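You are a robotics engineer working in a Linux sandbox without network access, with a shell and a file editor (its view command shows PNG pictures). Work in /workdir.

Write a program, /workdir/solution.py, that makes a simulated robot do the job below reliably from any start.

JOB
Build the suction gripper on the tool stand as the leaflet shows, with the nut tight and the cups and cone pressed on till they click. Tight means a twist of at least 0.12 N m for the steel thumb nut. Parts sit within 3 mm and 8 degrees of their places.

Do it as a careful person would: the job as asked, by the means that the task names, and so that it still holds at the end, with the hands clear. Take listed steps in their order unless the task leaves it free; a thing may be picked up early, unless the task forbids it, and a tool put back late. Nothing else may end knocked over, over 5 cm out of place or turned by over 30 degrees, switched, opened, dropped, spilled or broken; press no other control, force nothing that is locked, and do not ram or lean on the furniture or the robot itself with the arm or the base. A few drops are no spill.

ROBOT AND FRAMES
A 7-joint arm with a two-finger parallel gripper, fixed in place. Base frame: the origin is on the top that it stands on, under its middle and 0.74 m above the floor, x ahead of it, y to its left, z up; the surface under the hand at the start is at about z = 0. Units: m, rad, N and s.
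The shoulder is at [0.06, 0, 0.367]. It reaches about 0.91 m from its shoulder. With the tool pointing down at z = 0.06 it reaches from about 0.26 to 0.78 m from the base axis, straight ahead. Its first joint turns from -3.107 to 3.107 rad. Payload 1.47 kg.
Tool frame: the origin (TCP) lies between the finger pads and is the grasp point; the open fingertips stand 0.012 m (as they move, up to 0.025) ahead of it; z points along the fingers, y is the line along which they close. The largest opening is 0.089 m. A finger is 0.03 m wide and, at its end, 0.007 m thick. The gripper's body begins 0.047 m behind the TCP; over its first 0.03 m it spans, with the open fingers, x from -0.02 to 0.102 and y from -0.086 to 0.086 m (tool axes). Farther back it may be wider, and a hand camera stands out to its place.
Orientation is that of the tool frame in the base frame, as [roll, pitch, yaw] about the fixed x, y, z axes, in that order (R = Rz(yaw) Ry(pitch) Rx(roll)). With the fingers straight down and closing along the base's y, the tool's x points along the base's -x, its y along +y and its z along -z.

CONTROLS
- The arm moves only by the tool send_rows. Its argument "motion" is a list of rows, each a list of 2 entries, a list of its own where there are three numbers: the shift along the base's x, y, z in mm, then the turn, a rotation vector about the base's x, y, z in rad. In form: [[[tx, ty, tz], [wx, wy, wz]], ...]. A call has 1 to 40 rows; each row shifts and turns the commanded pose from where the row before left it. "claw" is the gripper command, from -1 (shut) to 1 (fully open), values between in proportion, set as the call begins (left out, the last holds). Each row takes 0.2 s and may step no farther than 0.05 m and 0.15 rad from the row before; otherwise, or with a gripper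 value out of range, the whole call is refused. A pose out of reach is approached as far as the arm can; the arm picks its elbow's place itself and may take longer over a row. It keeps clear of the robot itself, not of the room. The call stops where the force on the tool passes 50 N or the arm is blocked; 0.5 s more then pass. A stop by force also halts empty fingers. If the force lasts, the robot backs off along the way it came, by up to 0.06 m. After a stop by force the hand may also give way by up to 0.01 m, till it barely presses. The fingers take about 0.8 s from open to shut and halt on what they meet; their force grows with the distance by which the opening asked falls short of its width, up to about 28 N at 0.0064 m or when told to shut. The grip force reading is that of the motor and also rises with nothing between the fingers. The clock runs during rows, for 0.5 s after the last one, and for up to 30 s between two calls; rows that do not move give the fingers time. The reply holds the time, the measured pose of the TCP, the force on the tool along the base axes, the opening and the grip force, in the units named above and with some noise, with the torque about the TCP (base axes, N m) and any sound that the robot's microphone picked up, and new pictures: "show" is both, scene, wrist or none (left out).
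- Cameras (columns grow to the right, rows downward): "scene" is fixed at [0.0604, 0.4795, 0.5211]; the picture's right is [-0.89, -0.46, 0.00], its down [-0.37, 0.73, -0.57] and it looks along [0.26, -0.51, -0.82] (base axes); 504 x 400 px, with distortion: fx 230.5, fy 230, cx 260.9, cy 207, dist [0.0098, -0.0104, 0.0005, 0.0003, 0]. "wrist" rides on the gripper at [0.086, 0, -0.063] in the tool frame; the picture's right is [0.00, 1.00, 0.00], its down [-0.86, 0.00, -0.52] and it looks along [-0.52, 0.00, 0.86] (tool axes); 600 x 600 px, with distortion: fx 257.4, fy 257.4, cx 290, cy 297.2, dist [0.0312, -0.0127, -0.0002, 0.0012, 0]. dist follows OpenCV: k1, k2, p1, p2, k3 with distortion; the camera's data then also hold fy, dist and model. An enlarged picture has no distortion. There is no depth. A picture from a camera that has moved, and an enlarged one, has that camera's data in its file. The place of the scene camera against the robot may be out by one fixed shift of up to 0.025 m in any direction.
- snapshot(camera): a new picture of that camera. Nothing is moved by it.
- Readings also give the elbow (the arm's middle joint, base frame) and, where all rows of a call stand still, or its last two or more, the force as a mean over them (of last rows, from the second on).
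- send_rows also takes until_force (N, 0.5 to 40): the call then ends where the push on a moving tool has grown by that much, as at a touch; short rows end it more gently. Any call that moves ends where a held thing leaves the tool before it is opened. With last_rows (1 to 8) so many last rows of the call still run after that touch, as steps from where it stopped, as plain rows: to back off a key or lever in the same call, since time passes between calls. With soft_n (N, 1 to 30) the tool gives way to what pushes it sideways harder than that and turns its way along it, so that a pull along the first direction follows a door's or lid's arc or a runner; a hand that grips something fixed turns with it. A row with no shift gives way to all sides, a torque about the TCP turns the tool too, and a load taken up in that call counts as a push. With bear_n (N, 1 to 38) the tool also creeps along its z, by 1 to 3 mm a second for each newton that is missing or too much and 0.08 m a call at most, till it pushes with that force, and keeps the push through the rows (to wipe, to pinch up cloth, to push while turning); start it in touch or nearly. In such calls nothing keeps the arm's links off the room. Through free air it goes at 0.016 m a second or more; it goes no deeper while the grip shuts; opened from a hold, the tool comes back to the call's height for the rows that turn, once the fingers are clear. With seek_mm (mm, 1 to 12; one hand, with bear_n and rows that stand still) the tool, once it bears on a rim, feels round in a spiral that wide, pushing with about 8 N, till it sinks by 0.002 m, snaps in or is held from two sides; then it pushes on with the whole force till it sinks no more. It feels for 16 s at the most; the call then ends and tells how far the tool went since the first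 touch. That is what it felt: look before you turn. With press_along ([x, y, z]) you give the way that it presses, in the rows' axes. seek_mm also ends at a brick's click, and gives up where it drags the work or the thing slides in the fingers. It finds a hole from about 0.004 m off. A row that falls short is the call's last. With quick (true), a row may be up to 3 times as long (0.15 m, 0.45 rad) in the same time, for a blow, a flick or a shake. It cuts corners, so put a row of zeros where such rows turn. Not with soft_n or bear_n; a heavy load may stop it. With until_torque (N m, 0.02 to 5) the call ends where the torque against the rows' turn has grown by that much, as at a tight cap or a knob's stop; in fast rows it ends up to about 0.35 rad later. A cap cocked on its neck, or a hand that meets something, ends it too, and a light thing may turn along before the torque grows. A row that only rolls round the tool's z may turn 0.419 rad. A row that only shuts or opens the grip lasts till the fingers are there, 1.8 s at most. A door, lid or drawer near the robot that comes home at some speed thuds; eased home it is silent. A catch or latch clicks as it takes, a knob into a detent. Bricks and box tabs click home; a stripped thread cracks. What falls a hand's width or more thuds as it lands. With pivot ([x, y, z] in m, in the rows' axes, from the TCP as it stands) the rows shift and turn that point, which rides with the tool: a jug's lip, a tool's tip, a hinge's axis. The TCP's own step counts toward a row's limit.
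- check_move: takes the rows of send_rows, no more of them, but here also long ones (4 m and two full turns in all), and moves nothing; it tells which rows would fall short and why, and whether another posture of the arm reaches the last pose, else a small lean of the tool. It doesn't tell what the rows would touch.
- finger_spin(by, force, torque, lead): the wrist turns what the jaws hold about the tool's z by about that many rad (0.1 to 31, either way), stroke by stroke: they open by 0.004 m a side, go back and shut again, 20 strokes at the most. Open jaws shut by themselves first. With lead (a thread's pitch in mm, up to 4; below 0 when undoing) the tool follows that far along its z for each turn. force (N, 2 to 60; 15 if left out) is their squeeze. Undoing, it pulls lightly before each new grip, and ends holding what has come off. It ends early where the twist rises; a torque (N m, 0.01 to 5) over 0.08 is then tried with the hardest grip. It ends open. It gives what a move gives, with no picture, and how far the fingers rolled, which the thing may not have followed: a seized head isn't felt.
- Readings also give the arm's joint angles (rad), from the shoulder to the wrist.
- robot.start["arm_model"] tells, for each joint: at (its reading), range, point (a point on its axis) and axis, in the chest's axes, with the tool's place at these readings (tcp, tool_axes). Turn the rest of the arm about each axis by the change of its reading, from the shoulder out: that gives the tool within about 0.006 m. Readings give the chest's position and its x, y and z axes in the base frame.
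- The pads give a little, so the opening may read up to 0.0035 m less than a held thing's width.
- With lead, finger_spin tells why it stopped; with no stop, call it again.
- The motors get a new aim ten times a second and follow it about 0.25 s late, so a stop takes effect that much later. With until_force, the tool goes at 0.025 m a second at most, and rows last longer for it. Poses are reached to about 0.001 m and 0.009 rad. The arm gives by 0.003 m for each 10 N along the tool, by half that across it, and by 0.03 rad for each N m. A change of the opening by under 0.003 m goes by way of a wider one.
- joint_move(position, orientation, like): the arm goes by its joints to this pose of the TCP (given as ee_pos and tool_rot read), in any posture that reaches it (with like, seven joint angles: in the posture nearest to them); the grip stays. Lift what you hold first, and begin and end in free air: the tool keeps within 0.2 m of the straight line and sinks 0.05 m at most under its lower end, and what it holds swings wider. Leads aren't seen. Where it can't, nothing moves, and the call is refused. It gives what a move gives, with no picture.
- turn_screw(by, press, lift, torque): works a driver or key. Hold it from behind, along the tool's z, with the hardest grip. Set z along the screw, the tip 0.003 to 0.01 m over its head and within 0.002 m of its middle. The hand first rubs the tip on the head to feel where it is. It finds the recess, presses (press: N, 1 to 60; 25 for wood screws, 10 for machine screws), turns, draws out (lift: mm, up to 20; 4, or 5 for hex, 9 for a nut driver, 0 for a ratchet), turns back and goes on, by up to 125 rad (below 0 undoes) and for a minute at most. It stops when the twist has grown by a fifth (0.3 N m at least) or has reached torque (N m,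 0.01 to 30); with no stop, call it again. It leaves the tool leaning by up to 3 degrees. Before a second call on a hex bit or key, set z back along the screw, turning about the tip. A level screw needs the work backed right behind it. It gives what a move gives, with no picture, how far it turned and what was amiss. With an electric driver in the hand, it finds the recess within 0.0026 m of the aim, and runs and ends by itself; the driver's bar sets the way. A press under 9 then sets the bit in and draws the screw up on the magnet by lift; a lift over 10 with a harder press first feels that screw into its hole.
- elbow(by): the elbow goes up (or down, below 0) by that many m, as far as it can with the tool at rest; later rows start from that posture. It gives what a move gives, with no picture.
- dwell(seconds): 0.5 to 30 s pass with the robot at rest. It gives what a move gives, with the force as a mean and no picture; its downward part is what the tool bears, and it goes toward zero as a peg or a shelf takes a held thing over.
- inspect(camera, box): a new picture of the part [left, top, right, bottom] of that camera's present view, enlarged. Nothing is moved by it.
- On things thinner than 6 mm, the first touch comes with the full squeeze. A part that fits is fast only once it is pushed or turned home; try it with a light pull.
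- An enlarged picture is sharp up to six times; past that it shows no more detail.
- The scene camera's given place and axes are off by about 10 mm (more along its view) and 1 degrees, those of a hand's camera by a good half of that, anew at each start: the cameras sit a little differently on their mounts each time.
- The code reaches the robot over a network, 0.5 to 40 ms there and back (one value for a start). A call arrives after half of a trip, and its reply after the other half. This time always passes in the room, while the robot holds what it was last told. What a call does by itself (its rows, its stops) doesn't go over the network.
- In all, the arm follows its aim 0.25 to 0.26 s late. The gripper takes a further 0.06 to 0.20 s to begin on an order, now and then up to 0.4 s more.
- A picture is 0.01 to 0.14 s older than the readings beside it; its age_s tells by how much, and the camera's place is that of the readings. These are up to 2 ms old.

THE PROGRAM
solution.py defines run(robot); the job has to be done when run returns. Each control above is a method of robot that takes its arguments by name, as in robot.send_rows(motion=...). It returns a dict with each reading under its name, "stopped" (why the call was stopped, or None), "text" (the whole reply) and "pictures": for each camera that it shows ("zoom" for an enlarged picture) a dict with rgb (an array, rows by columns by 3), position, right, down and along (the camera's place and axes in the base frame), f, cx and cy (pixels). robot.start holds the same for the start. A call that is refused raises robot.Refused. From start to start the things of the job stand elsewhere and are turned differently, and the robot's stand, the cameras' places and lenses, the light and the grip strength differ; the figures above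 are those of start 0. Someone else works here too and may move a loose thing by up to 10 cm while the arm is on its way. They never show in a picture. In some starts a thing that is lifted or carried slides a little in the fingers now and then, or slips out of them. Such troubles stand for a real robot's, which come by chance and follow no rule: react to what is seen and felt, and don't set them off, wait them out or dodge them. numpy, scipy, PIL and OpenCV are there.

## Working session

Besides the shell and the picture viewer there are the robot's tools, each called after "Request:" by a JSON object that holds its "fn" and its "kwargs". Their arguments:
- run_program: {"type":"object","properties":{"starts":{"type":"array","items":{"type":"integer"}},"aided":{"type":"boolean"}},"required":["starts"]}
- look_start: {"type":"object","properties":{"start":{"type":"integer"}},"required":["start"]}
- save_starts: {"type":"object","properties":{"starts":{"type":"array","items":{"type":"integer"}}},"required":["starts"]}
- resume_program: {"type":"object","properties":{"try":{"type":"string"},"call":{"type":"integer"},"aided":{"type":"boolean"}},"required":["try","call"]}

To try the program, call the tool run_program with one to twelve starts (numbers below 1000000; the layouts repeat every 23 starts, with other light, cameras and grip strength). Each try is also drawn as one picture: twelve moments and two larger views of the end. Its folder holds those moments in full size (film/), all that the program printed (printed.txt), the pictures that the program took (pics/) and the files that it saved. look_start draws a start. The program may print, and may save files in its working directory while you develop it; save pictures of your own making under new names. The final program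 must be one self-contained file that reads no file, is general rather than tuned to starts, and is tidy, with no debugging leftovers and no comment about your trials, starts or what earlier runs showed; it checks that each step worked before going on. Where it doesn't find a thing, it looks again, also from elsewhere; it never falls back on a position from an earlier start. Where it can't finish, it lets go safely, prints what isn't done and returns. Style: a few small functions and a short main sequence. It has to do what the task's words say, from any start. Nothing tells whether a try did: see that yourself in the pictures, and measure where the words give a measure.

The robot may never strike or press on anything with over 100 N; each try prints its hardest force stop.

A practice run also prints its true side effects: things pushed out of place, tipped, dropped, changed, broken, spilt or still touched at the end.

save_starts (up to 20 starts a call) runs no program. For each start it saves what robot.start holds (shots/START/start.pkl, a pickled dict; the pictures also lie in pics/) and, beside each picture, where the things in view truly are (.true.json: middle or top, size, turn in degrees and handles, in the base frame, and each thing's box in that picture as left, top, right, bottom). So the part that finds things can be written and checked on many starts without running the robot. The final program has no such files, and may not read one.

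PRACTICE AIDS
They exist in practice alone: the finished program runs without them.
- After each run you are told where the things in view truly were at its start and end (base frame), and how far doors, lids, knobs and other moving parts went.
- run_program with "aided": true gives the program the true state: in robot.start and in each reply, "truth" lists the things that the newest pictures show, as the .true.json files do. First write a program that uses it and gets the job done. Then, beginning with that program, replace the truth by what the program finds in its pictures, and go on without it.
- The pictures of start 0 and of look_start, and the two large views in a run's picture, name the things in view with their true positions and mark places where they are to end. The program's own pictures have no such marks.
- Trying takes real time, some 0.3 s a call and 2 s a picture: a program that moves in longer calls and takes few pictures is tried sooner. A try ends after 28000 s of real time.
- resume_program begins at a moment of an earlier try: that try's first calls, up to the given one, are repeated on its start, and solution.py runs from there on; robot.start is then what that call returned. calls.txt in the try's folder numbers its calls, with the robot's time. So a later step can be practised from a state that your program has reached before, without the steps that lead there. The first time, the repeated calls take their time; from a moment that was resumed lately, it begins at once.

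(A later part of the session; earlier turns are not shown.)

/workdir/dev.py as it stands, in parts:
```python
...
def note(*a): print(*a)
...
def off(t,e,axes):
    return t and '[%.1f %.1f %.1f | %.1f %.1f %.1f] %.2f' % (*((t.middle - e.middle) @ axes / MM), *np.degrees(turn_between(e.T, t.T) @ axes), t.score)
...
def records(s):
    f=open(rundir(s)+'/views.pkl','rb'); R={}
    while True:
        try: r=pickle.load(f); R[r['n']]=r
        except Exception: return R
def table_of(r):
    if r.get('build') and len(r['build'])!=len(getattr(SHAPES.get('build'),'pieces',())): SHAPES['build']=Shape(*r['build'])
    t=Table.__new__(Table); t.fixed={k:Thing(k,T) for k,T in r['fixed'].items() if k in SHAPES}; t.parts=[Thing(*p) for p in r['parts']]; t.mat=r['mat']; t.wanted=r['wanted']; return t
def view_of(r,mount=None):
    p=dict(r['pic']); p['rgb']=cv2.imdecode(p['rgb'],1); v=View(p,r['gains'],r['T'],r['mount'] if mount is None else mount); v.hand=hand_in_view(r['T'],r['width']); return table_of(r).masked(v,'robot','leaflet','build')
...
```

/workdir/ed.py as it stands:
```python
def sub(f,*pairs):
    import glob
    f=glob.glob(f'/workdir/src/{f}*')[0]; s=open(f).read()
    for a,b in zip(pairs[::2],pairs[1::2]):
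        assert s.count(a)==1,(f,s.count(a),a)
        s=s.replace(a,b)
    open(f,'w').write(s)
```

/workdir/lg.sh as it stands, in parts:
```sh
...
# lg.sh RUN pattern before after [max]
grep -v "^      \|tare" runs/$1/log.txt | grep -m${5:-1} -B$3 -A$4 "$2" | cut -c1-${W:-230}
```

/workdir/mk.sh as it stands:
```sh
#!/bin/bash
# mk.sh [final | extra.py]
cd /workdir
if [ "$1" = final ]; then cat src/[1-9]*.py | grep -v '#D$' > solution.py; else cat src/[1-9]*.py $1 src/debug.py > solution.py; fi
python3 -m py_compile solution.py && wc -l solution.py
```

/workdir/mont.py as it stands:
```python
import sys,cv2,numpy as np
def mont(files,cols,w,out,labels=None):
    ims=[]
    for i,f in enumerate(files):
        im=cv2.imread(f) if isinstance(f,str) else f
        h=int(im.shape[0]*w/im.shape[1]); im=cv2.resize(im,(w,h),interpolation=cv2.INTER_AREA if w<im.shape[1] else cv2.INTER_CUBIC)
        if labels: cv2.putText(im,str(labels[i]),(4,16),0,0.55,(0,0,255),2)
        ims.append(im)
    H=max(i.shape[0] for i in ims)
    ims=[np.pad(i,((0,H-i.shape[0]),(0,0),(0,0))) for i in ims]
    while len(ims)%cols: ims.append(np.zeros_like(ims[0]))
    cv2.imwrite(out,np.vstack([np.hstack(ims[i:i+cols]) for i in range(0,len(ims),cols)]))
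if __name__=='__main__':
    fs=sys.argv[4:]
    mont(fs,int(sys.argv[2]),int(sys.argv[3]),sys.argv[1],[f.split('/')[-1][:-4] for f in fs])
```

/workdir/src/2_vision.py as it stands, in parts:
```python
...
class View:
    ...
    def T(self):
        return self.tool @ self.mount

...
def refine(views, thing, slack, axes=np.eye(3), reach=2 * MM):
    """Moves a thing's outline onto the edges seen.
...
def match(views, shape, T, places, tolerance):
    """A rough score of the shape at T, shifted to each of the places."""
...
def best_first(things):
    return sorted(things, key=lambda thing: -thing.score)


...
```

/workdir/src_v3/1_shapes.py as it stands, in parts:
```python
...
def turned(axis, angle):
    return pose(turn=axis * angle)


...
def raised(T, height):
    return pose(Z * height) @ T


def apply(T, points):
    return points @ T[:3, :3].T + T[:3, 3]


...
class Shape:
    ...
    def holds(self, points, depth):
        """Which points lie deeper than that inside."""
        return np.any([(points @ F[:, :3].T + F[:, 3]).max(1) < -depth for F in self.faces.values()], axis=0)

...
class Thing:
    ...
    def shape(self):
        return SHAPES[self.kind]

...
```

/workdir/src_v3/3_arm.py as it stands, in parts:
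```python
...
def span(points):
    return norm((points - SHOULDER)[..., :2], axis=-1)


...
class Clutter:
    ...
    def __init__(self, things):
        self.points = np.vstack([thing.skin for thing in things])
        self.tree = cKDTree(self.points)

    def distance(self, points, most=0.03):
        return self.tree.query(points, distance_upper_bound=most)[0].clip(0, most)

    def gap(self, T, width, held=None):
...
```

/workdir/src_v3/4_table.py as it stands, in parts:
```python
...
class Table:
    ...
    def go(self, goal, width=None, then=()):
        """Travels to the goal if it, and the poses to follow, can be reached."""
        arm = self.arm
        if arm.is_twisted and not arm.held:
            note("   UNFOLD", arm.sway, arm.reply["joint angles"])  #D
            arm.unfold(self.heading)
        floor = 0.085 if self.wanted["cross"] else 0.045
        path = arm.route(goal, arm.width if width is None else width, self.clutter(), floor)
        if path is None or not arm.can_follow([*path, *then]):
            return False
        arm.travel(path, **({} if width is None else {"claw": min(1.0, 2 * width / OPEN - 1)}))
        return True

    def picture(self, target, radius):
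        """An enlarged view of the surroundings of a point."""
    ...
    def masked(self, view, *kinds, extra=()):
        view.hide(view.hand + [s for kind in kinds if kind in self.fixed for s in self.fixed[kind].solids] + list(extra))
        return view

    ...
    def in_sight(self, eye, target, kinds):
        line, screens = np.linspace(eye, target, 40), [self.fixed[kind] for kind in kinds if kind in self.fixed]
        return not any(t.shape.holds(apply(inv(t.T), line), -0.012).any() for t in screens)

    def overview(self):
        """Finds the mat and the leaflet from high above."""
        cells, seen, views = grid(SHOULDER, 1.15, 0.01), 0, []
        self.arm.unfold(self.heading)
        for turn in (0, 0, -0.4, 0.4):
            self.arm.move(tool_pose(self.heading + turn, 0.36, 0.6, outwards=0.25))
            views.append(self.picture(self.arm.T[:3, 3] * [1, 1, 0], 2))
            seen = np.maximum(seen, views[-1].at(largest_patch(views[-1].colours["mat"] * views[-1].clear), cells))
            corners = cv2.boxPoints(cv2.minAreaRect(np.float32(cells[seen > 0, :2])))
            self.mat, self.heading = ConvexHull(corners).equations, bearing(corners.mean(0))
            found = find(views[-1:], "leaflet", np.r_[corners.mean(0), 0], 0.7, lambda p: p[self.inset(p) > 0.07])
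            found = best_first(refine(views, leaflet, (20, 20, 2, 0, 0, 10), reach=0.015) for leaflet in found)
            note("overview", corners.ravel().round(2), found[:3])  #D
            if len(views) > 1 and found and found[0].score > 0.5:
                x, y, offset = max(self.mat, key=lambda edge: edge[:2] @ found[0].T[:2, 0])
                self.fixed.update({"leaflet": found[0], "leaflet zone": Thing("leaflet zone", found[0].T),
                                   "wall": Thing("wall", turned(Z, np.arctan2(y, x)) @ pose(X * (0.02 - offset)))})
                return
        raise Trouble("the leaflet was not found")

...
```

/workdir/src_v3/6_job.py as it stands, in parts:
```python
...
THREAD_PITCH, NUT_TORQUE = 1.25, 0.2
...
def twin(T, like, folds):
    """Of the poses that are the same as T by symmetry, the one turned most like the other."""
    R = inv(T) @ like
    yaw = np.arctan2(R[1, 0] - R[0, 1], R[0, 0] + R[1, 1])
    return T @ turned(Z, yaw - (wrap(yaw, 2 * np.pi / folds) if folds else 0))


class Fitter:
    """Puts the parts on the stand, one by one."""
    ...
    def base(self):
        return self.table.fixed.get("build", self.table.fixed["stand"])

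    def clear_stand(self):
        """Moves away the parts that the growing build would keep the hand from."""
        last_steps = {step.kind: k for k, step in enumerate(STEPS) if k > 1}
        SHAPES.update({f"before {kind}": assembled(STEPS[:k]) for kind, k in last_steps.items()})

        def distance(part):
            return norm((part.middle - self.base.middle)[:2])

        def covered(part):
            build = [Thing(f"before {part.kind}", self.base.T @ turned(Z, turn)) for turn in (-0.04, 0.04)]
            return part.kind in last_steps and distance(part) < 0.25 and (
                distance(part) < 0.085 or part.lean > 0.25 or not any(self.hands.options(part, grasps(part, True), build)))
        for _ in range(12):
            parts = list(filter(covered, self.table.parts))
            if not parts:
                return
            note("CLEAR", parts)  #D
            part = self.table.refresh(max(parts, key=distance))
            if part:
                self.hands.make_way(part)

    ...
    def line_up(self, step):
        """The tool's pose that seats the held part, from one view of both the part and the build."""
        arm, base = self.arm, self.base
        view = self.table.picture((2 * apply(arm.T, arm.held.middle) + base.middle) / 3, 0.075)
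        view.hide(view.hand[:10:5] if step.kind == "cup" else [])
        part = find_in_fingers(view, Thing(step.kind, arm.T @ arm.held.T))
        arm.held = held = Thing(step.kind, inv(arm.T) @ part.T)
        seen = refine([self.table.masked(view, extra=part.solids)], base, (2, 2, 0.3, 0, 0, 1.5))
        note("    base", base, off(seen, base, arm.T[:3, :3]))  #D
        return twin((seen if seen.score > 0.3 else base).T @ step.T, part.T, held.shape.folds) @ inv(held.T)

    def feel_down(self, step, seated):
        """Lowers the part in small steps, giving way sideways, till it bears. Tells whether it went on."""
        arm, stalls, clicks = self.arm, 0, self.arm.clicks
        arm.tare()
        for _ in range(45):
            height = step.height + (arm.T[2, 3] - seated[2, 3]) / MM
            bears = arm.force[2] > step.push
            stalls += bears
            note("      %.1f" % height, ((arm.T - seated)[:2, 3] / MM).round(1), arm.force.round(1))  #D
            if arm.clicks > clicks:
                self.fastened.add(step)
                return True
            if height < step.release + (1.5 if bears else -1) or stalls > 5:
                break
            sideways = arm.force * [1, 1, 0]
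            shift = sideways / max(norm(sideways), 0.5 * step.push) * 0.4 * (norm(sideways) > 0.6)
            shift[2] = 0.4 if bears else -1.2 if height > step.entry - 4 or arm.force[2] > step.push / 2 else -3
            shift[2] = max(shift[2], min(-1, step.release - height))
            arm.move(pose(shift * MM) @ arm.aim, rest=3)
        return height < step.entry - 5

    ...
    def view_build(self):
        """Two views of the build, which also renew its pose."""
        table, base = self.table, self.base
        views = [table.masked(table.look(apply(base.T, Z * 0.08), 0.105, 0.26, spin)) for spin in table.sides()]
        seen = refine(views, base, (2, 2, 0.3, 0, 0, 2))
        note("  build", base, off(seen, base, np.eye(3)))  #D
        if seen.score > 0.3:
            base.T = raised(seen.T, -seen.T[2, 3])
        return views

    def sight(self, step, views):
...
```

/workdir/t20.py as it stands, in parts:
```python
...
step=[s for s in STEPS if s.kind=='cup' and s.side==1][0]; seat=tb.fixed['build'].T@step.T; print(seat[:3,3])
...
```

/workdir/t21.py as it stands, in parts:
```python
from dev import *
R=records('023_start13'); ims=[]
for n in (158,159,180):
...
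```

```bash
cd /workdir && cat > e2.py <<'E'
from ed import sub
sub('6','return height < step.entry - 5','return height < step.release + 3',
'''        seen = refine([self.table.masked(view, extra=part.solids)], base, (2, 2, 0.3, 0, 0, 1.5))
        note("    base", base, off(seen, base, arm.T[:3, :3]))  #D
        return twin((seen if seen.score > 0.3 else base).T @ step.T, part.T, held.shape.folds) @ inv(held.T)
''','''        base = self.base_in([self.table.masked(view, extra=part.solids)])
        return twin(base @ step.T, part.T, held.shape.folds) @ inv(held.T)
''',
'''        arm, base = self.arm, self.base
        view = self.table.picture((2 * apply(arm.T, arm.held.middle) + base.middle) / 3, 0.075)''',
'''        arm = self.arm
        view = self.table.picture((2 * apply(arm.T, arm.held.middle) + self.base.middle) / 3, 0.075)''',
'''        seen = refine(views, base, (2, 2, 0.3, 0, 0, 2))
        note("  build", base, off(seen, base, np.eye(3)))  #D
        if seen.score > 0.3:
            base.T = raised(seen.T, -seen.T[2, 3])
        return views
''','''        T = self.base_in(views)
        base.T = raised(T, -T[2, 3])
        return views
''',
'''    def clear_stand(self):''','''    def base_in(self, views):
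        """The build's pose as the views show it: it has some play on the peg."""
        starts = (Thing(self.base.kind, self.base.T @ turned(Z, turn)) for turn in (0, -0.045, 0.045, -0.09, 0.09))
        seen = best_first(refine(views, start, (2, 2, 0.3, 0, 0, 2)) for start in starts)[0]
        note("    base", self.base, off(seen, self.base, np.eye(3)))  #D
        return (seen if seen.score > 0.3 else self.base).T

    def clear_stand(self):''')
sub('3','''        self.tree = cKDTree(self.points)''','''        self.tree = cKDTree(self.points[span(self.points) > 0.07])''',
'''    def distance(self, points, most=0.03):
''','''    def distance(self, points, most=0.03):
        """How far the points are from anything but the arm's own column."""
''')
sub('4','''        return not any(t.shape.holds(apply(inv(t.T), line), -0.012).any() for t in screens)''',
'''        margin = np.minimum(0.4 * norm(line - target, axis=1) - 0.012, 0.012)
        return not any(t.shape.holds(apply(inv(t.T), line), -margin).any() for t in screens)''')
E
python3 e2.py; python3 t20.py | tail -5; cat > t24.py <<'E'
from dev import *
R=records('023_start13'); tb=table_of(R[182]); f=Fitter(None,tb); t=time.time()
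f.base_in([tb.masked(view_of(R[n])) for n in (182,183)]); print(time.time()-t)
for d in sorted(glob.glob('runs/02[23]*')):
    l=[l for l in open(d+'/log.txt') if l.startswith('overview')][-1]; print(d,l[l.index('leaflet'):][:60])
E
python3 t24.py
```

```text
[ 0.1775  0.248   0.157  -0.      0.     -0.    ] 0.014001888957213557 True [0.014, 0.03, 0.03, -1.0, -1.0, -1.0, 0.03, 0.03, 0.03, 0.03]
[0.1775 0.248  0.157  0.     0.     0.8   ] 0.01401462979379207 True [0.014, 0.03, 0.03, -1.0, -1.0, -1.0, 0.03, 0.03, 0.03, 0.03]
[ 0.1775  0.248   0.157  -0.      0.     -0.8   ] 0.014028505024804613 True [0.014, 0.03, 0.03, -1.0, -1.0, -1.0, 0.03, 0.03, 0.03, 0.03]
[ 0.1775  0.248   0.157   0.     -0.      1.6   ] 0.014012738174622546 True [0.014, 0.03, 0.03, -1.0, -1.0, -1.0, 0.03, 0.03, 0.03, 0.03]
[ 0.1775  0.248   0.157  -0.     -0.     -1.6   ] 0.014019228417239956 True [0.014, 0.03, 0.03, -1.0, -1.0, -1.0, 0.03, 0.03, 0.03, 0.03]
    base build(359.1 -12.3 78.6 y43.4 l0.0 s0.00) [-0.3 0.0 0.1 | 0.0 0.0 4.8] 0.74
3.643465042114258
runs/022_start11 leaflet(500.4 -79.6 132.4 y-94.5 l0.0 s0.74), leaflet(609.2 
runs/022_start12 leaflet(502.2 -59.5 133.7 y-86.0 l0.0 s0.72), leaflet(250.4 
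runs/022_start17 leaflet(-47.6 -586.5 132.5 y-179.9 l0.0 s0.71), leaflet(-173
runs/022_start2 leaflet(-17.8 -577.7 126.1 y179.8 l0.0 s0.70), leaflet(-126.
runs/022_start21 leaflet(-49.7 -479.5 135.8 y173.6 l0.0 s0.67), leaflet(-105.
runs/022_start22 leaflet(-28.3 -507.6 140.3 y175.8 l0.0 s0.70), leaflet(-167.
runs/022_start29 leaflet(-61.0 -688.6 150.0 y177.4 l0.0 s0.77), leaflet(-61.0
runs/022_start5 leaflet(280.5 -361.9 135.9 y-131.2 l0.0 s0.75), leaflet(389.
runs/023_start0 leaflet(607.1 -63.5 144.2 y-86.7 l0.0 s0.70), leaflet(-350.0
runs/023_start13 leaflet(402.3 -402.7 139.0 y-134.3 l0.0 s0.59), leaflet(402.
runs/023_start16 leaflet(288.6 -413.5 139.5 y-133.8 l0.0 s0.74), leaflet(529.
runs/023_start18 leaflet(322.1 -381.8 135.2 y-138.7 l0.0 s0.65), leaflet(20.4
runs/023_start22 leaflet(-27.8 -507.6 139.1 y175.8 l0.0 s0.71), leaflet(-164.
runs/023_start29 leaflet(-60.9 -689.2 146.7 y177.4 l0.0 s0.73), leaflet(-65.4
runs/023_start5 leaflet(280.7 -362.0 134.6 y-131.1 l0.0 s0.75), leaflet(386.
runs/023_start8 leaflet(384.7 -526.2 155.8 y-143.6 l0.0 s0.81), leaflet(384.
```

```bash
cd /workdir && grep -H "^    base\|^  build" runs/02[123]*/log.txt | awk '{print $NF, $1, $2, $3}' | sort -n | head -30
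```

```text
0.03 runs/023_start29/log.txt: base build(195.1
0.06 runs/022_start2/log.txt: base build(245.3
0.06 runs/023_start8/log.txt: base build(429.8
0.11 runs/021_start5/log.txt: build build(359.1
0.11 runs/023_start5/log.txt: build build(359.0
0.12 runs/023_start29/log.txt: base build(195.1
0.13 runs/021_start14/log.txt: build build(245.0
0.13 runs/021_start6/log.txt: build build(194.9
0.13 runs/021_start7/log.txt: build build(244.9
0.13 runs/022_start12/log.txt: build build(362.7
0.13 runs/022_start17/log.txt: build build(245.0
0.13 runs/022_start2/log.txt: build build(245.3
0.13 runs/023_start16/log.txt: build build(358.9
0.14 runs/021_start9/log.txt: build build(245.0
0.14 runs/023_start13/log.txt: build build(359.2
0.14 runs/023_start18/log.txt: build build(429.4
0.14 runs/023_start8/log.txt: build build(429.8
0.15 runs/022_start11/log.txt: build build(262.0
0.15 runs/022_start21/log.txt: build build(245.0
0.15 runs/023_start0/log.txt: build build(362.7
0.15 runs/023_start29/log.txt: build build(195.1
0.16 runs/021_start10/log.txt: build build(245.5
0.16 runs/021_start4/log.txt: build build(245.1
0.16 runs/023_start22/log.txt: build build(245.3
0.19 runs/023_start5/log.txt: base build(359.0
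0.20 runs/021_start5/log.txt: base build(359.1
0.21 runs/021_start6/log.txt: base build(195.2
0.22 runs/021_start7/log.txt: base build(244.9
0.22 runs/022_start11/log.txt: base build(262.0
0.22 runs/022_start2/log.txt: base build(244.9
```

```bash
cd /workdir && python3 - <<'E'
import re,glob,collections,numpy as np
H=collections.defaultdict(list)
for f in sorted(glob.glob('/workdir/runs/02[123]*/log.txt')):
    for l in open(f):
        m=re.match(r"STEP Step\(kind='(\w+)'",l)
        if m: kind=m[1]
        m=re.match(r' +(base|build) .*\[(\S+) (\S+) .* (\S+)\] (\S+)$',l)
        if m: H[kind,m[1]].append([float(m[k]) for k in (5,2,3,4)])
for k,h in H.items(): h=np.array(h); print(k,len(h),np.percentile(h[:,0],[0,2,10,50,90]).round(2),'shift',np.percentile(np.hypot(h[:,1],h[:,2]),[50,90,100]).round(1),'turn',np.percentile(abs(h[:,3]),[50,90,100]).round(1))
E
```

```text
('adapter', 'base') 42 [0.62 0.62 0.64 0.72 0.8 ] shift [0.5 1.1 1.8] turn [0.1 0.2 0.3]
('adapter', 'build') 21 [0.6  0.6  0.64 0.67 0.69] shift [0.3 0.6 0.9] turn [0.  0.1 0.1]
('cross', 'base') 40 [0.03 0.05 0.18 0.29 0.74] shift [0.4 0.8 1. ] turn [0.1 0.2 0.3]
('cross', 'build') 20 [0.11 0.11 0.13 0.14 0.16] shift [0.4 0.6 0.6] turn [0.3 1.3 2.1]
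('manifold', 'base') 40 [0.41 0.41 0.44 0.6  0.77] shift [0.5 0.9 1. ] turn [0.1 0.3 0.4]
('manifold', 'build') 20 [0.59 0.59 0.61 0.64 0.65] shift [0.6 0.8 0.8] turn [0.1 0.4 0.4]
('nut', 'base') 40 [0.76 0.76 0.77 0.81 0.83] shift [0.3 0.5 0.6] turn [0.  0.1 0.1]
('nut', 'build') 20 [0.74 0.74 0.75 0.77 0.78] shift [0.4 0.7 0.8] turn [1.  1.8 2.1]
('bridge', 'base') 158 [0.58 0.62 0.66 0.79 0.83] shift [0.3 0.6 0.9] turn [0.  0.1 0.5]
('bridge', 'build') 84 [0.67 0.69 0.69 0.72 0.75] shift [0.2 0.6 0.9] turn [0.2 0.8 2.1]
('sleeve', 'base') 152 [0.4  0.42 0.49 0.75 0.81] shift [0.4 0.9 1.7] turn [0.  0.1 0.2]
('sleeve', 'build') 77 [0.67 0.7  0.71 0.74 0.76] shift [0.5 0.9 1.3] turn [0.5 1.5 2.3]
('cup', 'base') 149 [0.21 0.24 0.34 0.74 0.81] shift [0.4 0.8 1.5] turn [0.  0.1 0.2]
('cup', 'build') 79 [0.63 0.66 0.69 0.74 0.77] shift [0.2 0.4 0.5] turn [0.2 0.7 1.4]
('cone', 'base') 36 [0.34 0.35 0.75 0.79 0.82] shift [0.3 0.5 0.6] turn [0.  0.1 1.7]
('cone', 'build') 18 [0.31 0.44 0.7  0.74 0.76] shift [0.2 0.3 0.4] turn [0.  0.1 1.6]
```

```bash
cd /workdir && cat > e3.py <<'E'
from ed import sub
sub('6','''        starts = (Thing(self.base.kind, self.base.T @ turned(Z, turn)) for turn in (0, -0.045, 0.045, -0.09, 0.09))
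        seen = best_first(refine(views, start, (2, 2, 0.3, 0, 0, 2)) for start in starts)[0]
''','''        seen, *others = (Thing(self.base.kind, self.base.T @ turned(Z, turn)) for turn in (0, -0.05, 0.05, -0.1, 0.1))
        seen = refine(views, seen, PLAY)
        if seen.score < 0.5:
            best = best_first(refine(views, other, PLAY) for other in others)[0]
            seen = best if best.score > 1.4 * seen.score else seen
''','THREAD_PITCH, NUT_TORQUE = 1.25, 0.2\n','THREAD_PITCH, NUT_TORQUE = 1.25, 0.2\nPLAY = 2, 2, 0.3, 0, 0, 2\n')
E
python3 e3.py; python3 t24.py | head -2; ./mk.sh
```

```text
    base build(359.1 -12.3 78.6 y43.4 l0.0 s0.00) [-0.3 0.0 0.1 | 0.0 0.0 4.8] 0.74
3.5881571769714355
1628 solution.py
```

Request:
{"fn": "run_program", "kwargs": {"starts": [19,20,8,28,47,49,39,38], "aided": true}}

```text
start 19: the program ran to its end; ended at 1934 s after 1297 calls; force stops 0; side effects: none; picture: runs/024_start19/film.png
truly, at the start (base frame, m): wrist adapter middle [0.409, -0.218, 0.036], turned 89.0 degrees; gripper cross middle [0.243, -0.542, 0.025], turned 170.0 degrees; vacuum manifold middle [0.41, -0.515, 0.007], turned -148.0 degrees; filter sleeve middle [0.388, 0.048, 0.013], turned -122.0 degrees; air bridge middle [0.151, -0.266, 0.014], turned -65.0 degrees; filter sleeve middle [0.415, -0.34, 0.013], turned 41.0 degrees; air bridge middle [0.325, -0.27, 0.014], turned -98.0 degrees; filter sleeve middle [0.111, -0.213, 0.013], turned -101.0 degrees; air bridge middle [0.447, -0.014, 0.014], turned 3.0 degrees; filter sleeve middle [0.441, 0.034, 0.013], turned -24.0 degrees; air bridge middle [0.375, 0.097, 0.014], turned -62.0 degrees; steel thumb nut middle [0.194, -0.403, 0.007], turned -147.0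 degrees; centring cone middle [0.4, -0.65, 0.014], turned -111.0 degrees; suction cup middle [0.446, -0.144, 0.015], turned -44.0 degrees; suction cup middle [0.253, -0.19, 0.015], turned 22.0 degrees; suction cup middle [0.106, -0.371, 0.015], turned 2.0 degrees
truly, at the end (base frame, m): wrist adapter middle [0.245, -0.313, 0.07], turned 91.0 degrees; gripper cross middle [0.245, -0.313, 0.081], turned -178.0 degrees; vacuum manifold middle [0.245, -0.313, 0.073], turned -179.0 degrees; filter sleeve middle [0.242, -0.234, 0.079], turned 175.0 degrees; air bridge middle [0.281, -0.312, 0.082], turned 3.0 degrees; filter sleeve middle [0.166, -0.315, 0.079], turned 7.0 degrees; air bridge middle [0.246, -0.349, 0.082], turned 93.0 degrees; filter sleeve middle [0.324, -0.31, 0.079], turned -61.0 degrees; air bridge middle [0.209, -0.314, 0.082], turned 3.0 degrees; filter sleeve middle [0.248, -0.392, 0.079], turned -79.0 degrees; air bridge middle [0.244, -0.277, 0.082], turned -87.0 degrees; steel thumb nut middle [0.245, -0.313, 0.086], turned 161.0 degrees; centring cone middle [0.245, -0.313, 0.108], turned -110.0 degrees; suction cup middle [0.166, -0.315, 0.108], turned -96.0 degrees; suction cup middle [0.248, -0.392, 0.108], turned 18.0 degrees; suction cup middle [0.324, -0.31, 0.108], turned 35.0 degrees
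Setback: the part slipped out of the fingers
Setback: the fingers missed the sleeve
The suction gripper is built.

start 20: the program ran to its end; ended at 1581 s after 1054 calls; force stops 0; side effects: none; picture: runs/024_start20/film.png
truly, at the start (base frame, m): wrist adapter middle [0.468, 0.317, 0.036], turned -105.0 degrees; gripper cross middle [0.634, 0.276, 0.025], turned 167.0 degrees; vacuum manifold middle [0.317, 0.398, 0.007], turned 21.0 degrees; filter sleeve middle [0.313, 0.195, 0.023], turned 9.0 degrees; air bridge middle [0.443, 0.432, 0.014], turned -39.0 degrees; filter sleeve middle [0.09, 0.293, 0.013], turned 8.0 degrees; air bridge middle [0.106, 0.462, 0.014], turned -84.0 degrees; filter sleeve middle [0.391, 0.194, 0.023], turned -37.0 degrees; air bridge middle [-0.05, 0.29, 0.014], turned -41.0 degrees; filter sleeve middle [0.375, 0.14, 0.013], turned 45.0 degrees; air bridge middle [0.272, 0.176, 0.014], turned 110.0 degrees; steel thumb nut middle [0.579, 0.432, 0.007], turned -131.0 degrees; centring cone middle [0.648, 0.449, 0.014], turned -17.0 degrees; suction cup middle [0.273, 0.324, 0.015], turned 168.0 degrees; suction cup middle [0.3, 0.029, 0.015], turned -98.0 degrees; suction cup middle [0.14, 0.295, 0.015], turned 129.0 degrees
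truly, at the end (base frame, m): wrist adapter middle [0.363, 0.245, 0.07], turned -90.0 degrees; gripper cross middle [0.363, 0.246, 0.081], turned -179.0 degrees; vacuum manifold middle [0.363, 0.246, 0.073], turned 1.0 degrees; filter sleeve middle [0.361, 0.324, 0.079], turned 23.0 degrees; air bridge middle [0.327, 0.245, 0.082], turned 2.0 degrees; filter sleeve middle [0.365, 0.167, 0.079], turned -51.0 degrees; air bridge middle [0.362, 0.281, 0.082], turned -88.0 degrees; filter sleeve middle [0.284, 0.244, 0.079], turned -34.0 degrees; air bridge middle [0.364, 0.21, 0.082], turned 91.0 degrees; filter sleeve middle [0.441, 0.247, 0.079], turned 122.0 degrees; air bridge middle [0.398, 0.246, 0.082], turned 2.0 degrees; steel thumb nut middle [0.363, 0.245, 0.086], turned -134.0 degrees; centring cone middle [0.363, 0.245, 0.108], turned -16.0 degrees; suction cup middle [0.442, 0.247, 0.108], turned 142.0 degrees; suction cup middle [0.284, 0.244, 0.108], turned -54.0 degrees; suction cup middle [0.361, 0.325, 0.108], turned 104.0 degrees
The suction gripper is built.

start 8: the program ran to its end; ended at 1579 s after 1053 calls; force stops 0; side effects: none; picture: runs/024_start8/film.png
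truly, at the start (base frame, m): wrist adapter middle [0.338, -0.237, 0.036], turned 132.0 degrees; gripper cross middle [0.692, -0.374, 0.025], turned -86.0 degrees; vacuum manifold middle [0.628, -0.144, 0.007], turned 12.0 degrees; filter sleeve middle [0.59, -0.048, 0.013], turned -117.0 degrees; air bridge middle [0.531, -0.055, 0.014], turned 93.0 degrees; filter sleeve middle [0.566, -0.097, 0.013], turned 4.0 degrees; air bridge middle [0.252, -0.167, 0.014], turned -141.0 degrees; filter sleeve middle [0.239, 0.24, 0.013], turned -53.0 degrees; air bridge middle [0.206, 0.154, 0.014], turned -175.0 degrees; filter sleeve middle [0.391, 0.182, 0.013], turned -40.0 degrees; air bridge middle [0.442, 0.02, 0.014], turned -45.0 degrees; steel thumb nut middle [0.547, -0.184, 0.007], turned -164.0 degrees; centring cone middle [0.444, -0.315, 0.014], turned -34.0 degrees; suction cup middle [0.161, 0.22, 0.015], turned 109.0 degrees; suction cup middle [0.388, -0.202, 0.015], turned -113.0 degrees; suction cup middle [0.415, -0.118, 0.025], turned -84.0 degrees
truly, at the end (base frame, m): wrist adapter middle [0.43, -0.154, 0.07], turned 134.0 degrees; gripper cross middle [0.43, -0.154, 0.081], turned -46.0 degrees; vacuum manifold middle [0.43, -0.154, 0.073], turned 44.0 degrees; filter sleeve middle [0.372, -0.209, 0.079], turned -150.0 degrees; air bridge middle [0.456, -0.129, 0.082], turned -136.0 degrees; filter sleeve middle [0.487, -0.1, 0.079], turned 0.0 degrees; air bridge middle [0.405, -0.128, 0.082], turned 134.0 degrees; filter sleeve middle [0.484, -0.212, 0.079], turned -127.0 degrees; air bridge middle [0.455, -0.18, 0.082], turned 134.0 degrees; filter sleeve middle [0.375, -0.097, 0.079], turned -85.0 degrees; air bridge middle [0.404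, -0.179, 0.082], turned 43.0 degrees; steel thumb nut middle [0.43, -0.154, 0.086], turned 160.0 degrees; centring cone middle [0.43, -0.154, 0.108], turned -19.0 degrees; suction cup middle [0.484, -0.211, 0.108], turned 68.0 degrees; suction cup middle [0.372, -0.209, 0.108], turned 168.0 degrees; suction cup middle [0.375, -0.097, 0.108], turned -39.0 degrees
The suction gripper is built.

start 28: the program ran to its end; ended at 1716 s after 1146 calls; force stops 0; side effects: none; picture: runs/024_start28/film.png
truly, at the start (base frame, m): wrist adapter middle [0.482, -0.102, 0.036], turned 114.0 degrees; gripper cross middle [0.562, -0.256, 0.025], turned -36.0 degrees; vacuum manifold middle [0.402, -0.201, 0.007], turned 125.0 degrees; filter sleeve middle [0.21, -0.027, 0.013], turned -145.0 degrees; air bridge middle [0.213, 0.201, 0.014], turned 139.0 degrees; filter sleeve middle [0.325, 0.107, 0.013], turned 162.0 degrees; air bridge middle [0.065, 0.269, 0.014], turned 69.0 degrees; filter sleeve middle [0.3, -0.185, 0.013], turned 124.0 degrees; air bridge middle [0.437, 0.117, 0.014], turned 130.0 degrees; filter sleeve middle [0.29, 0.356, 0.013], turned -76.0 degrees; air bridge middle [0.419, 0.207, 0.014], turned -72.0 degrees; steel thumb nut middle [0.701, -0.319, 0.007], turned -77.0 degrees; centring cone middle [0.734, -0.277, 0.014], turned 24.0 degrees; suction cup middle [0.408, -0.085, 0.015], turned -32.0 degrees; suction cup middle [0.307, -0.119, 0.015], turned -91.0 degrees; suction cup middle [0.271, -0.08, 0.015], turned -149.0 degrees
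truly, at the end (base frame, m): wrist adapter middle [0.359, -0.012, 0.07], turned 136.0 degrees; gripper cross middle [0.359, -0.012, 0.081], turned -44.0 degrees; vacuum manifold middle [0.359, -0.012, 0.073], turned 136.0 degrees; filter sleeve middle [0.303, 0.043, 0.079], turned -132.0 degrees; air bridge middle [0.334, 0.013, 0.082], turned -44.0 degrees; filter sleeve middle [0.414, 0.045, 0.079], turned 145.0 degrees; air bridge middle [0.385, -0.037, 0.082], turned -44.0 degrees; filter sleeve middle [0.305, -0.069, 0.079], turned 154.0 degrees; air bridge middle [0.385, 0.013, 0.082], turned -134.0 degrees; filter sleeve middle [0.416, -0.067, 0.079], turned -141.0 degrees; air bridge middle [0.334, -0.038, 0.082], turned -134.0 degrees; steel thumb nut middle [0.359, -0.012, 0.086], turned -45.0 degrees; centring cone middle [0.359, -0.012, 0.108], turned 48.0 degrees; suction cup middle [0.303, 0.043, 0.108], turned -10.0 degrees; suction cup middle [0.304, -0.069, 0.108], turned -91.0 degrees; suction cup middle [0.416, -0.067, 0.108], turned -62.0 degrees
The suction gripper is built.

start 47: the program ran to its end; ended at 1725 s after 1150 calls; force stops 0; side effects: none; picture: runs/024_start47/film.png
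truly, at the start (base frame, m): wrist adapter middle [0.382, -0.302, 0.036], turned 163.0 degrees; gripper cross middle [0.198, -0.534, 0.025], turned 47.0 degrees; vacuum manifold middle [0.421, -0.472, 0.007], turned 67.0 degrees; filter sleeve middle [0.117, -0.34, 0.013], turned -24.0 degrees; air bridge middle [0.327, -0.183, 0.014], turned 132.0 degrees; filter sleeve middle [0.366, -0.23, 0.013], turned 151.0 degrees; air bridge middle [0.437, -0.168, 0.014], turned 158.0 degrees; filter sleeve middle [0.358, -0.136, 0.013], turned 133.0 degrees; air bridge middle [0.301, 0.137, 0.014], turned 159.0 degrees; filter sleeve middle [0.22, -0.18, 0.008], turned -173.0 degrees; air bridge middle [0.427, -0.09, 0.014], turned 119.0 degrees; steel thumb nut middle [0.382, -0.581, 0.007], turned -56.0 degrees; suction cup middle [0.368, 0.147, 0.015], turned -119.0 degrees; suction cup middle [0.206, -0.156, 0.015], turned -87.0 degrees; suction cup middle [0.204, 0.078, 0.025], turned 40.0 degrees; suction cup middle [0.303, 0.069, 0.015], turned -143.0 degrees
truly, at the end (base frame, m): wrist adapter middle [0.245, -0.263, 0.07], turned 178.0 degrees; gripper cross middle [0.245, -0.263, 0.081], turned 87.0 degrees; vacuum manifold middle [0.245, -0.263, 0.073], turned 88.0 degrees; filter sleeve middle [0.166, -0.259, 0.079], turned -9.0 degrees; air bridge middle [0.281, -0.264, 0.082], turned 177.0 degrees; filter sleeve middle [0.324, -0.266, 0.079], turned 113.0 degrees; air bridge middle [0.209, -0.261, 0.082], turned 176.0 degrees; filter sleeve middle [0.249, -0.183, 0.079], turned 132.0 degrees; air bridge middle [0.243, -0.298, 0.082], turned 86.0 degrees; filter sleeve middle [0.242, -0.342, 0.079], turned -74.0 degrees; air bridge middle [0.247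, -0.227, 0.082], turned 87.0 degrees; steel thumb nut middle [0.245, -0.263, 0.086], turned -54.0 degrees; centring cone middle [0.245, -0.263, 0.108], turned -89.0 degrees; suction cup middle [0.241, -0.342, 0.108], turned 154.0 degrees; suction cup middle [0.324, -0.266, 0.108], turned -89.0 degrees; suction cup middle [0.249, -0.184, 0.108], turned -31.0 degrees
The suction gripper is built.

start 49: the program ran to its end; ended at 1594 s after 1084 calls; force stops 0; side effects: none; picture: runs/024_start49/film.png
truly, at the start (base frame, m): wrist adapter middle [0.573, -0.138, 0.036], turned 162.0 degrees; gripper cross middle [0.408, -0.214, 0.025], turned 36.0 degrees; vacuum manifold middle [0.675, -0.093, 0.007], turned -79.0 degrees; filter sleeve middle [0.338, 0.295, 0.013], turned -43.0 degrees; air bridge middle [0.448, -0.006, 0.014], turned 162.0 degrees; filter sleeve middle [0.197, 0.219, 0.013], turned 102.0 degrees; air bridge middle [0.52, 0.04, 0.014], turned 30.0 degrees; filter sleeve middle [0.367, 0.094, 0.013], turned 45.0 degrees; air bridge middle [0.308, 0.322, 0.014], turned 74.0 degrees; filter sleeve middle [0.178, 0.329, 0.013], turned 52.0 degrees; air bridge middle [0.404, 0.242, 0.014], turned -43.0 degrees; steel thumb nut middle [0.567, 0.011, 0.007], turned 8.0 degrees; centring cone middle [0.635, -0.29, 0.014], turned -137.0 degrees; suction cup middle [0.25, 0.014, 0.015], turned 118.0 degrees; suction cup middle [0.081, 0.335, 0.015], turned -154.0 degrees; suction cup middle [0.468, 0.11, 0.015], turned 57.0 degrees
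truly, at the end (base frame, m): wrist adapter middle [0.359, -0.012, 0.07], turned 135.0 degrees; gripper cross middle [0.36, -0.012, 0.081], turned 45.0 degrees; vacuum manifold middle [0.359, -0.012, 0.073], turned -45.0 degrees; filter sleeve middle [0.304, 0.044, 0.079], turned -74.0 degrees; air bridge middle [0.385, 0.013, 0.082], turned -135.0 degrees; filter sleeve middle [0.304, -0.068, 0.079], turned 38.0 degrees; air bridge middle [0.334, -0.038, 0.082], turned 45.0 degrees; filter sleeve middle [0.415, 0.043, 0.079], turned 52.0 degrees; air bridge middle [0.385, -0.038, 0.082], turned -46.0 degrees; filter sleeve middle [0.415, -0.068, 0.079], turned -26.0 degrees; air bridge middle [0.334, 0.013, 0.082], turned -45.0 degrees; steel thumb nut middle [0.359, -0.012, 0.086], turned 8.0 degrees; centring cone middle [0.359, -0.012, 0.108], turned -109.0 degrees; suction cup middle [0.303, -0.068, 0.108], turned 92.0 degrees; suction cup middle [0.415, -0.069, 0.108], turned 111.0 degrees; suction cup middle [0.416, 0.043, 0.108], turned 50.0 degrees
The suction gripper is built.

start 39: the program ran to its end; ended at 1538 s after 1023 calls; force stops 0; side effects: none; picture: runs/024_start39/film.png
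truly, at the start (base frame, m): wrist adapter middle [0.389, 0.161, 0.036], turned 164.0 degrees; gripper cross middle [0.479, -0.23, 0.025], turned 26.0 degrees; vacuum manifold middle [0.496, 0.05, 0.007], turned 112.0 degrees; filter sleeve middle [0.034, 0.304, 0.013], turned -47.0 degrees; air bridge middle [0.279, -0.145, 0.014], turned -20.0 degrees; filter sleeve middle [0.255, -0.016, 0.013], turned 3.0 degrees; air bridge middle [0.282, 0.136, 0.014], turned 161.0 degrees; filter sleeve middle [0.137, 0.387, 0.013], turned -31.0 degrees; air bridge middle [0.326, 0.294, 0.014], turned -77.0 degrees; filter sleeve middle [0.26, 0.359, 0.013], turned 114.0 degrees; air bridge middle [0.137, 0.326, 0.014], turned -101.0 degrees; steel thumb nut middle [0.736, -0.114, 0.007], turned -71.0 degrees; centring cone middle [0.595, -0.031, 0.014], turned 170.0 degrees; suction cup middle [0.271, 0.046, 0.015], turned -53.0 degrees; suction cup middle [0.457, 0.121, 0.015], turned -37.0 degrees; suction cup middle [0.363, -0.115, 0.015], turned -27.0 degrees
truly, at the end (base frame, m): wrist adapter middle [0.359, -0.013, 0.07], turned 135.0 degrees; gripper cross middle [0.359, -0.013, 0.081], turned 46.0 degrees; vacuum manifold middle [0.359, -0.013, 0.073], turned 136.0 degrees; filter sleeve middle [0.303, 0.042, 0.079], turned -131.0 degrees; air bridge middle [0.384, 0.013, 0.082], turned 46.0 degrees; filter sleeve middle [0.414, 0.044, 0.079], turned 19.0 degrees; air bridge middle [0.334, -0.038, 0.082], turned -134.0 degrees; filter sleeve middle [0.416, -0.068, 0.079], turned -115.0 degrees; air bridge middle [0.334, 0.012, 0.082], turned 136.0 degrees; filter sleeve middle [0.304, -0.069, 0.079], turned 44.0 degrees; air bridge middle [0.385, -0.038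, 0.082], turned 136.0 degrees; steel thumb nut middle [0.359, -0.013, 0.086], turned -61.0 degrees; centring cone middle [0.359, -0.013, 0.108], turned 169.0 degrees; suction cup middle [0.303, 0.042, 0.108], turned -57.0 degrees; suction cup middle [0.304, -0.069, 0.108], turned -59.0 degrees; suction cup middle [0.414, 0.044, 0.108], turned 72.0 degrees
The suction gripper is built.

start 38: the program ran to its end; ended at 1646 s after 1067 calls; force stops 0; side effects: none; picture: runs/024_start38/film.png
truly, at the start (base frame, m): wrist adapter middle [0.441, -0.326, 0.036], turned -81.0 degrees; gripper cross middle [0.238, -0.612, 0.025], turned -83.0 degrees; vacuum manifold middle [0.142, -0.18, 0.007], turned -147.0 degrees; filter sleeve middle [0.243, -0.166, 0.013], turned -141.0 degrees; air bridge middle [0.291, -0.164, 0.014], turned -133.0 degrees; filter sleeve middle [0.235, -0.4, 0.013], turned -36.0 degrees; air bridge middle [0.428, -0.019, 0.014], turned -14.0 degrees; filter sleeve middle [0.308, 0.08, 0.013], turned 80.0 degrees; air bridge middle [0.271, 0.157, 0.014], turned -38.0 degrees; filter sleeve middle [0.416, -0.193, 0.013], turned 18.0 degrees; air bridge middle [0.439, 0.16, 0.014], turned 21.0 degrees; steel thumb nut middle [0.358, -0.394, 0.007], turned -26.0 degrees; centring cone middle [0.313, -0.367, 0.014], turned -118.0 degrees; suction cup middle [0.332, -0.322, 0.015], turned 156.0 degrees; suction cup middle [0.274, -0.241, 0.025], turned 137.0 degrees; suction cup middle [0.347, -0.243, 0.015], turned 80.0 degrees
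truly, at the end (base frame, m): wrist adapter middle [0.245, -0.263, 0.07], turned -89.0 degrees; gripper cross middle [0.245, -0.263, 0.081], turned -88.0 degrees; vacuum manifold middle [0.245, -0.263, 0.073], turned -88.0 degrees; filter sleeve middle [0.166, -0.266, 0.079], turned -163.0 degrees; air bridge middle [0.281, -0.261, 0.082], turned -178.0 degrees; filter sleeve middle [0.324, -0.259, 0.079], turned -12.0 degrees; air bridge middle [0.209, -0.264, 0.082], turned 3.0 degrees; filter sleeve middle [0.248, -0.342, 0.079], turned -5.0 degrees; air bridge middle [0.244, -0.227, 0.082], turned -87.0 degrees; filter sleeve middle [0.242, -0.184, 0.079], turned 7.0 degrees; air bridge middle [0.247, -0.299, 0.082], turned -88.0 degrees; steel thumb nut middle [0.245, -0.263, 0.086], turned -25.0 degrees; centring cone middle [0.245, -0.263, 0.108], turned -134.0 degrees; suction cup middle [0.242, -0.184, 0.108], turned 154.0 degrees; suction cup middle [0.324, -0.26, 0.108], turned 69.0 degrees; suction cup middle [0.166, -0.266, 0.108], turned 52.0 degrees
The suction gripper is built.
```

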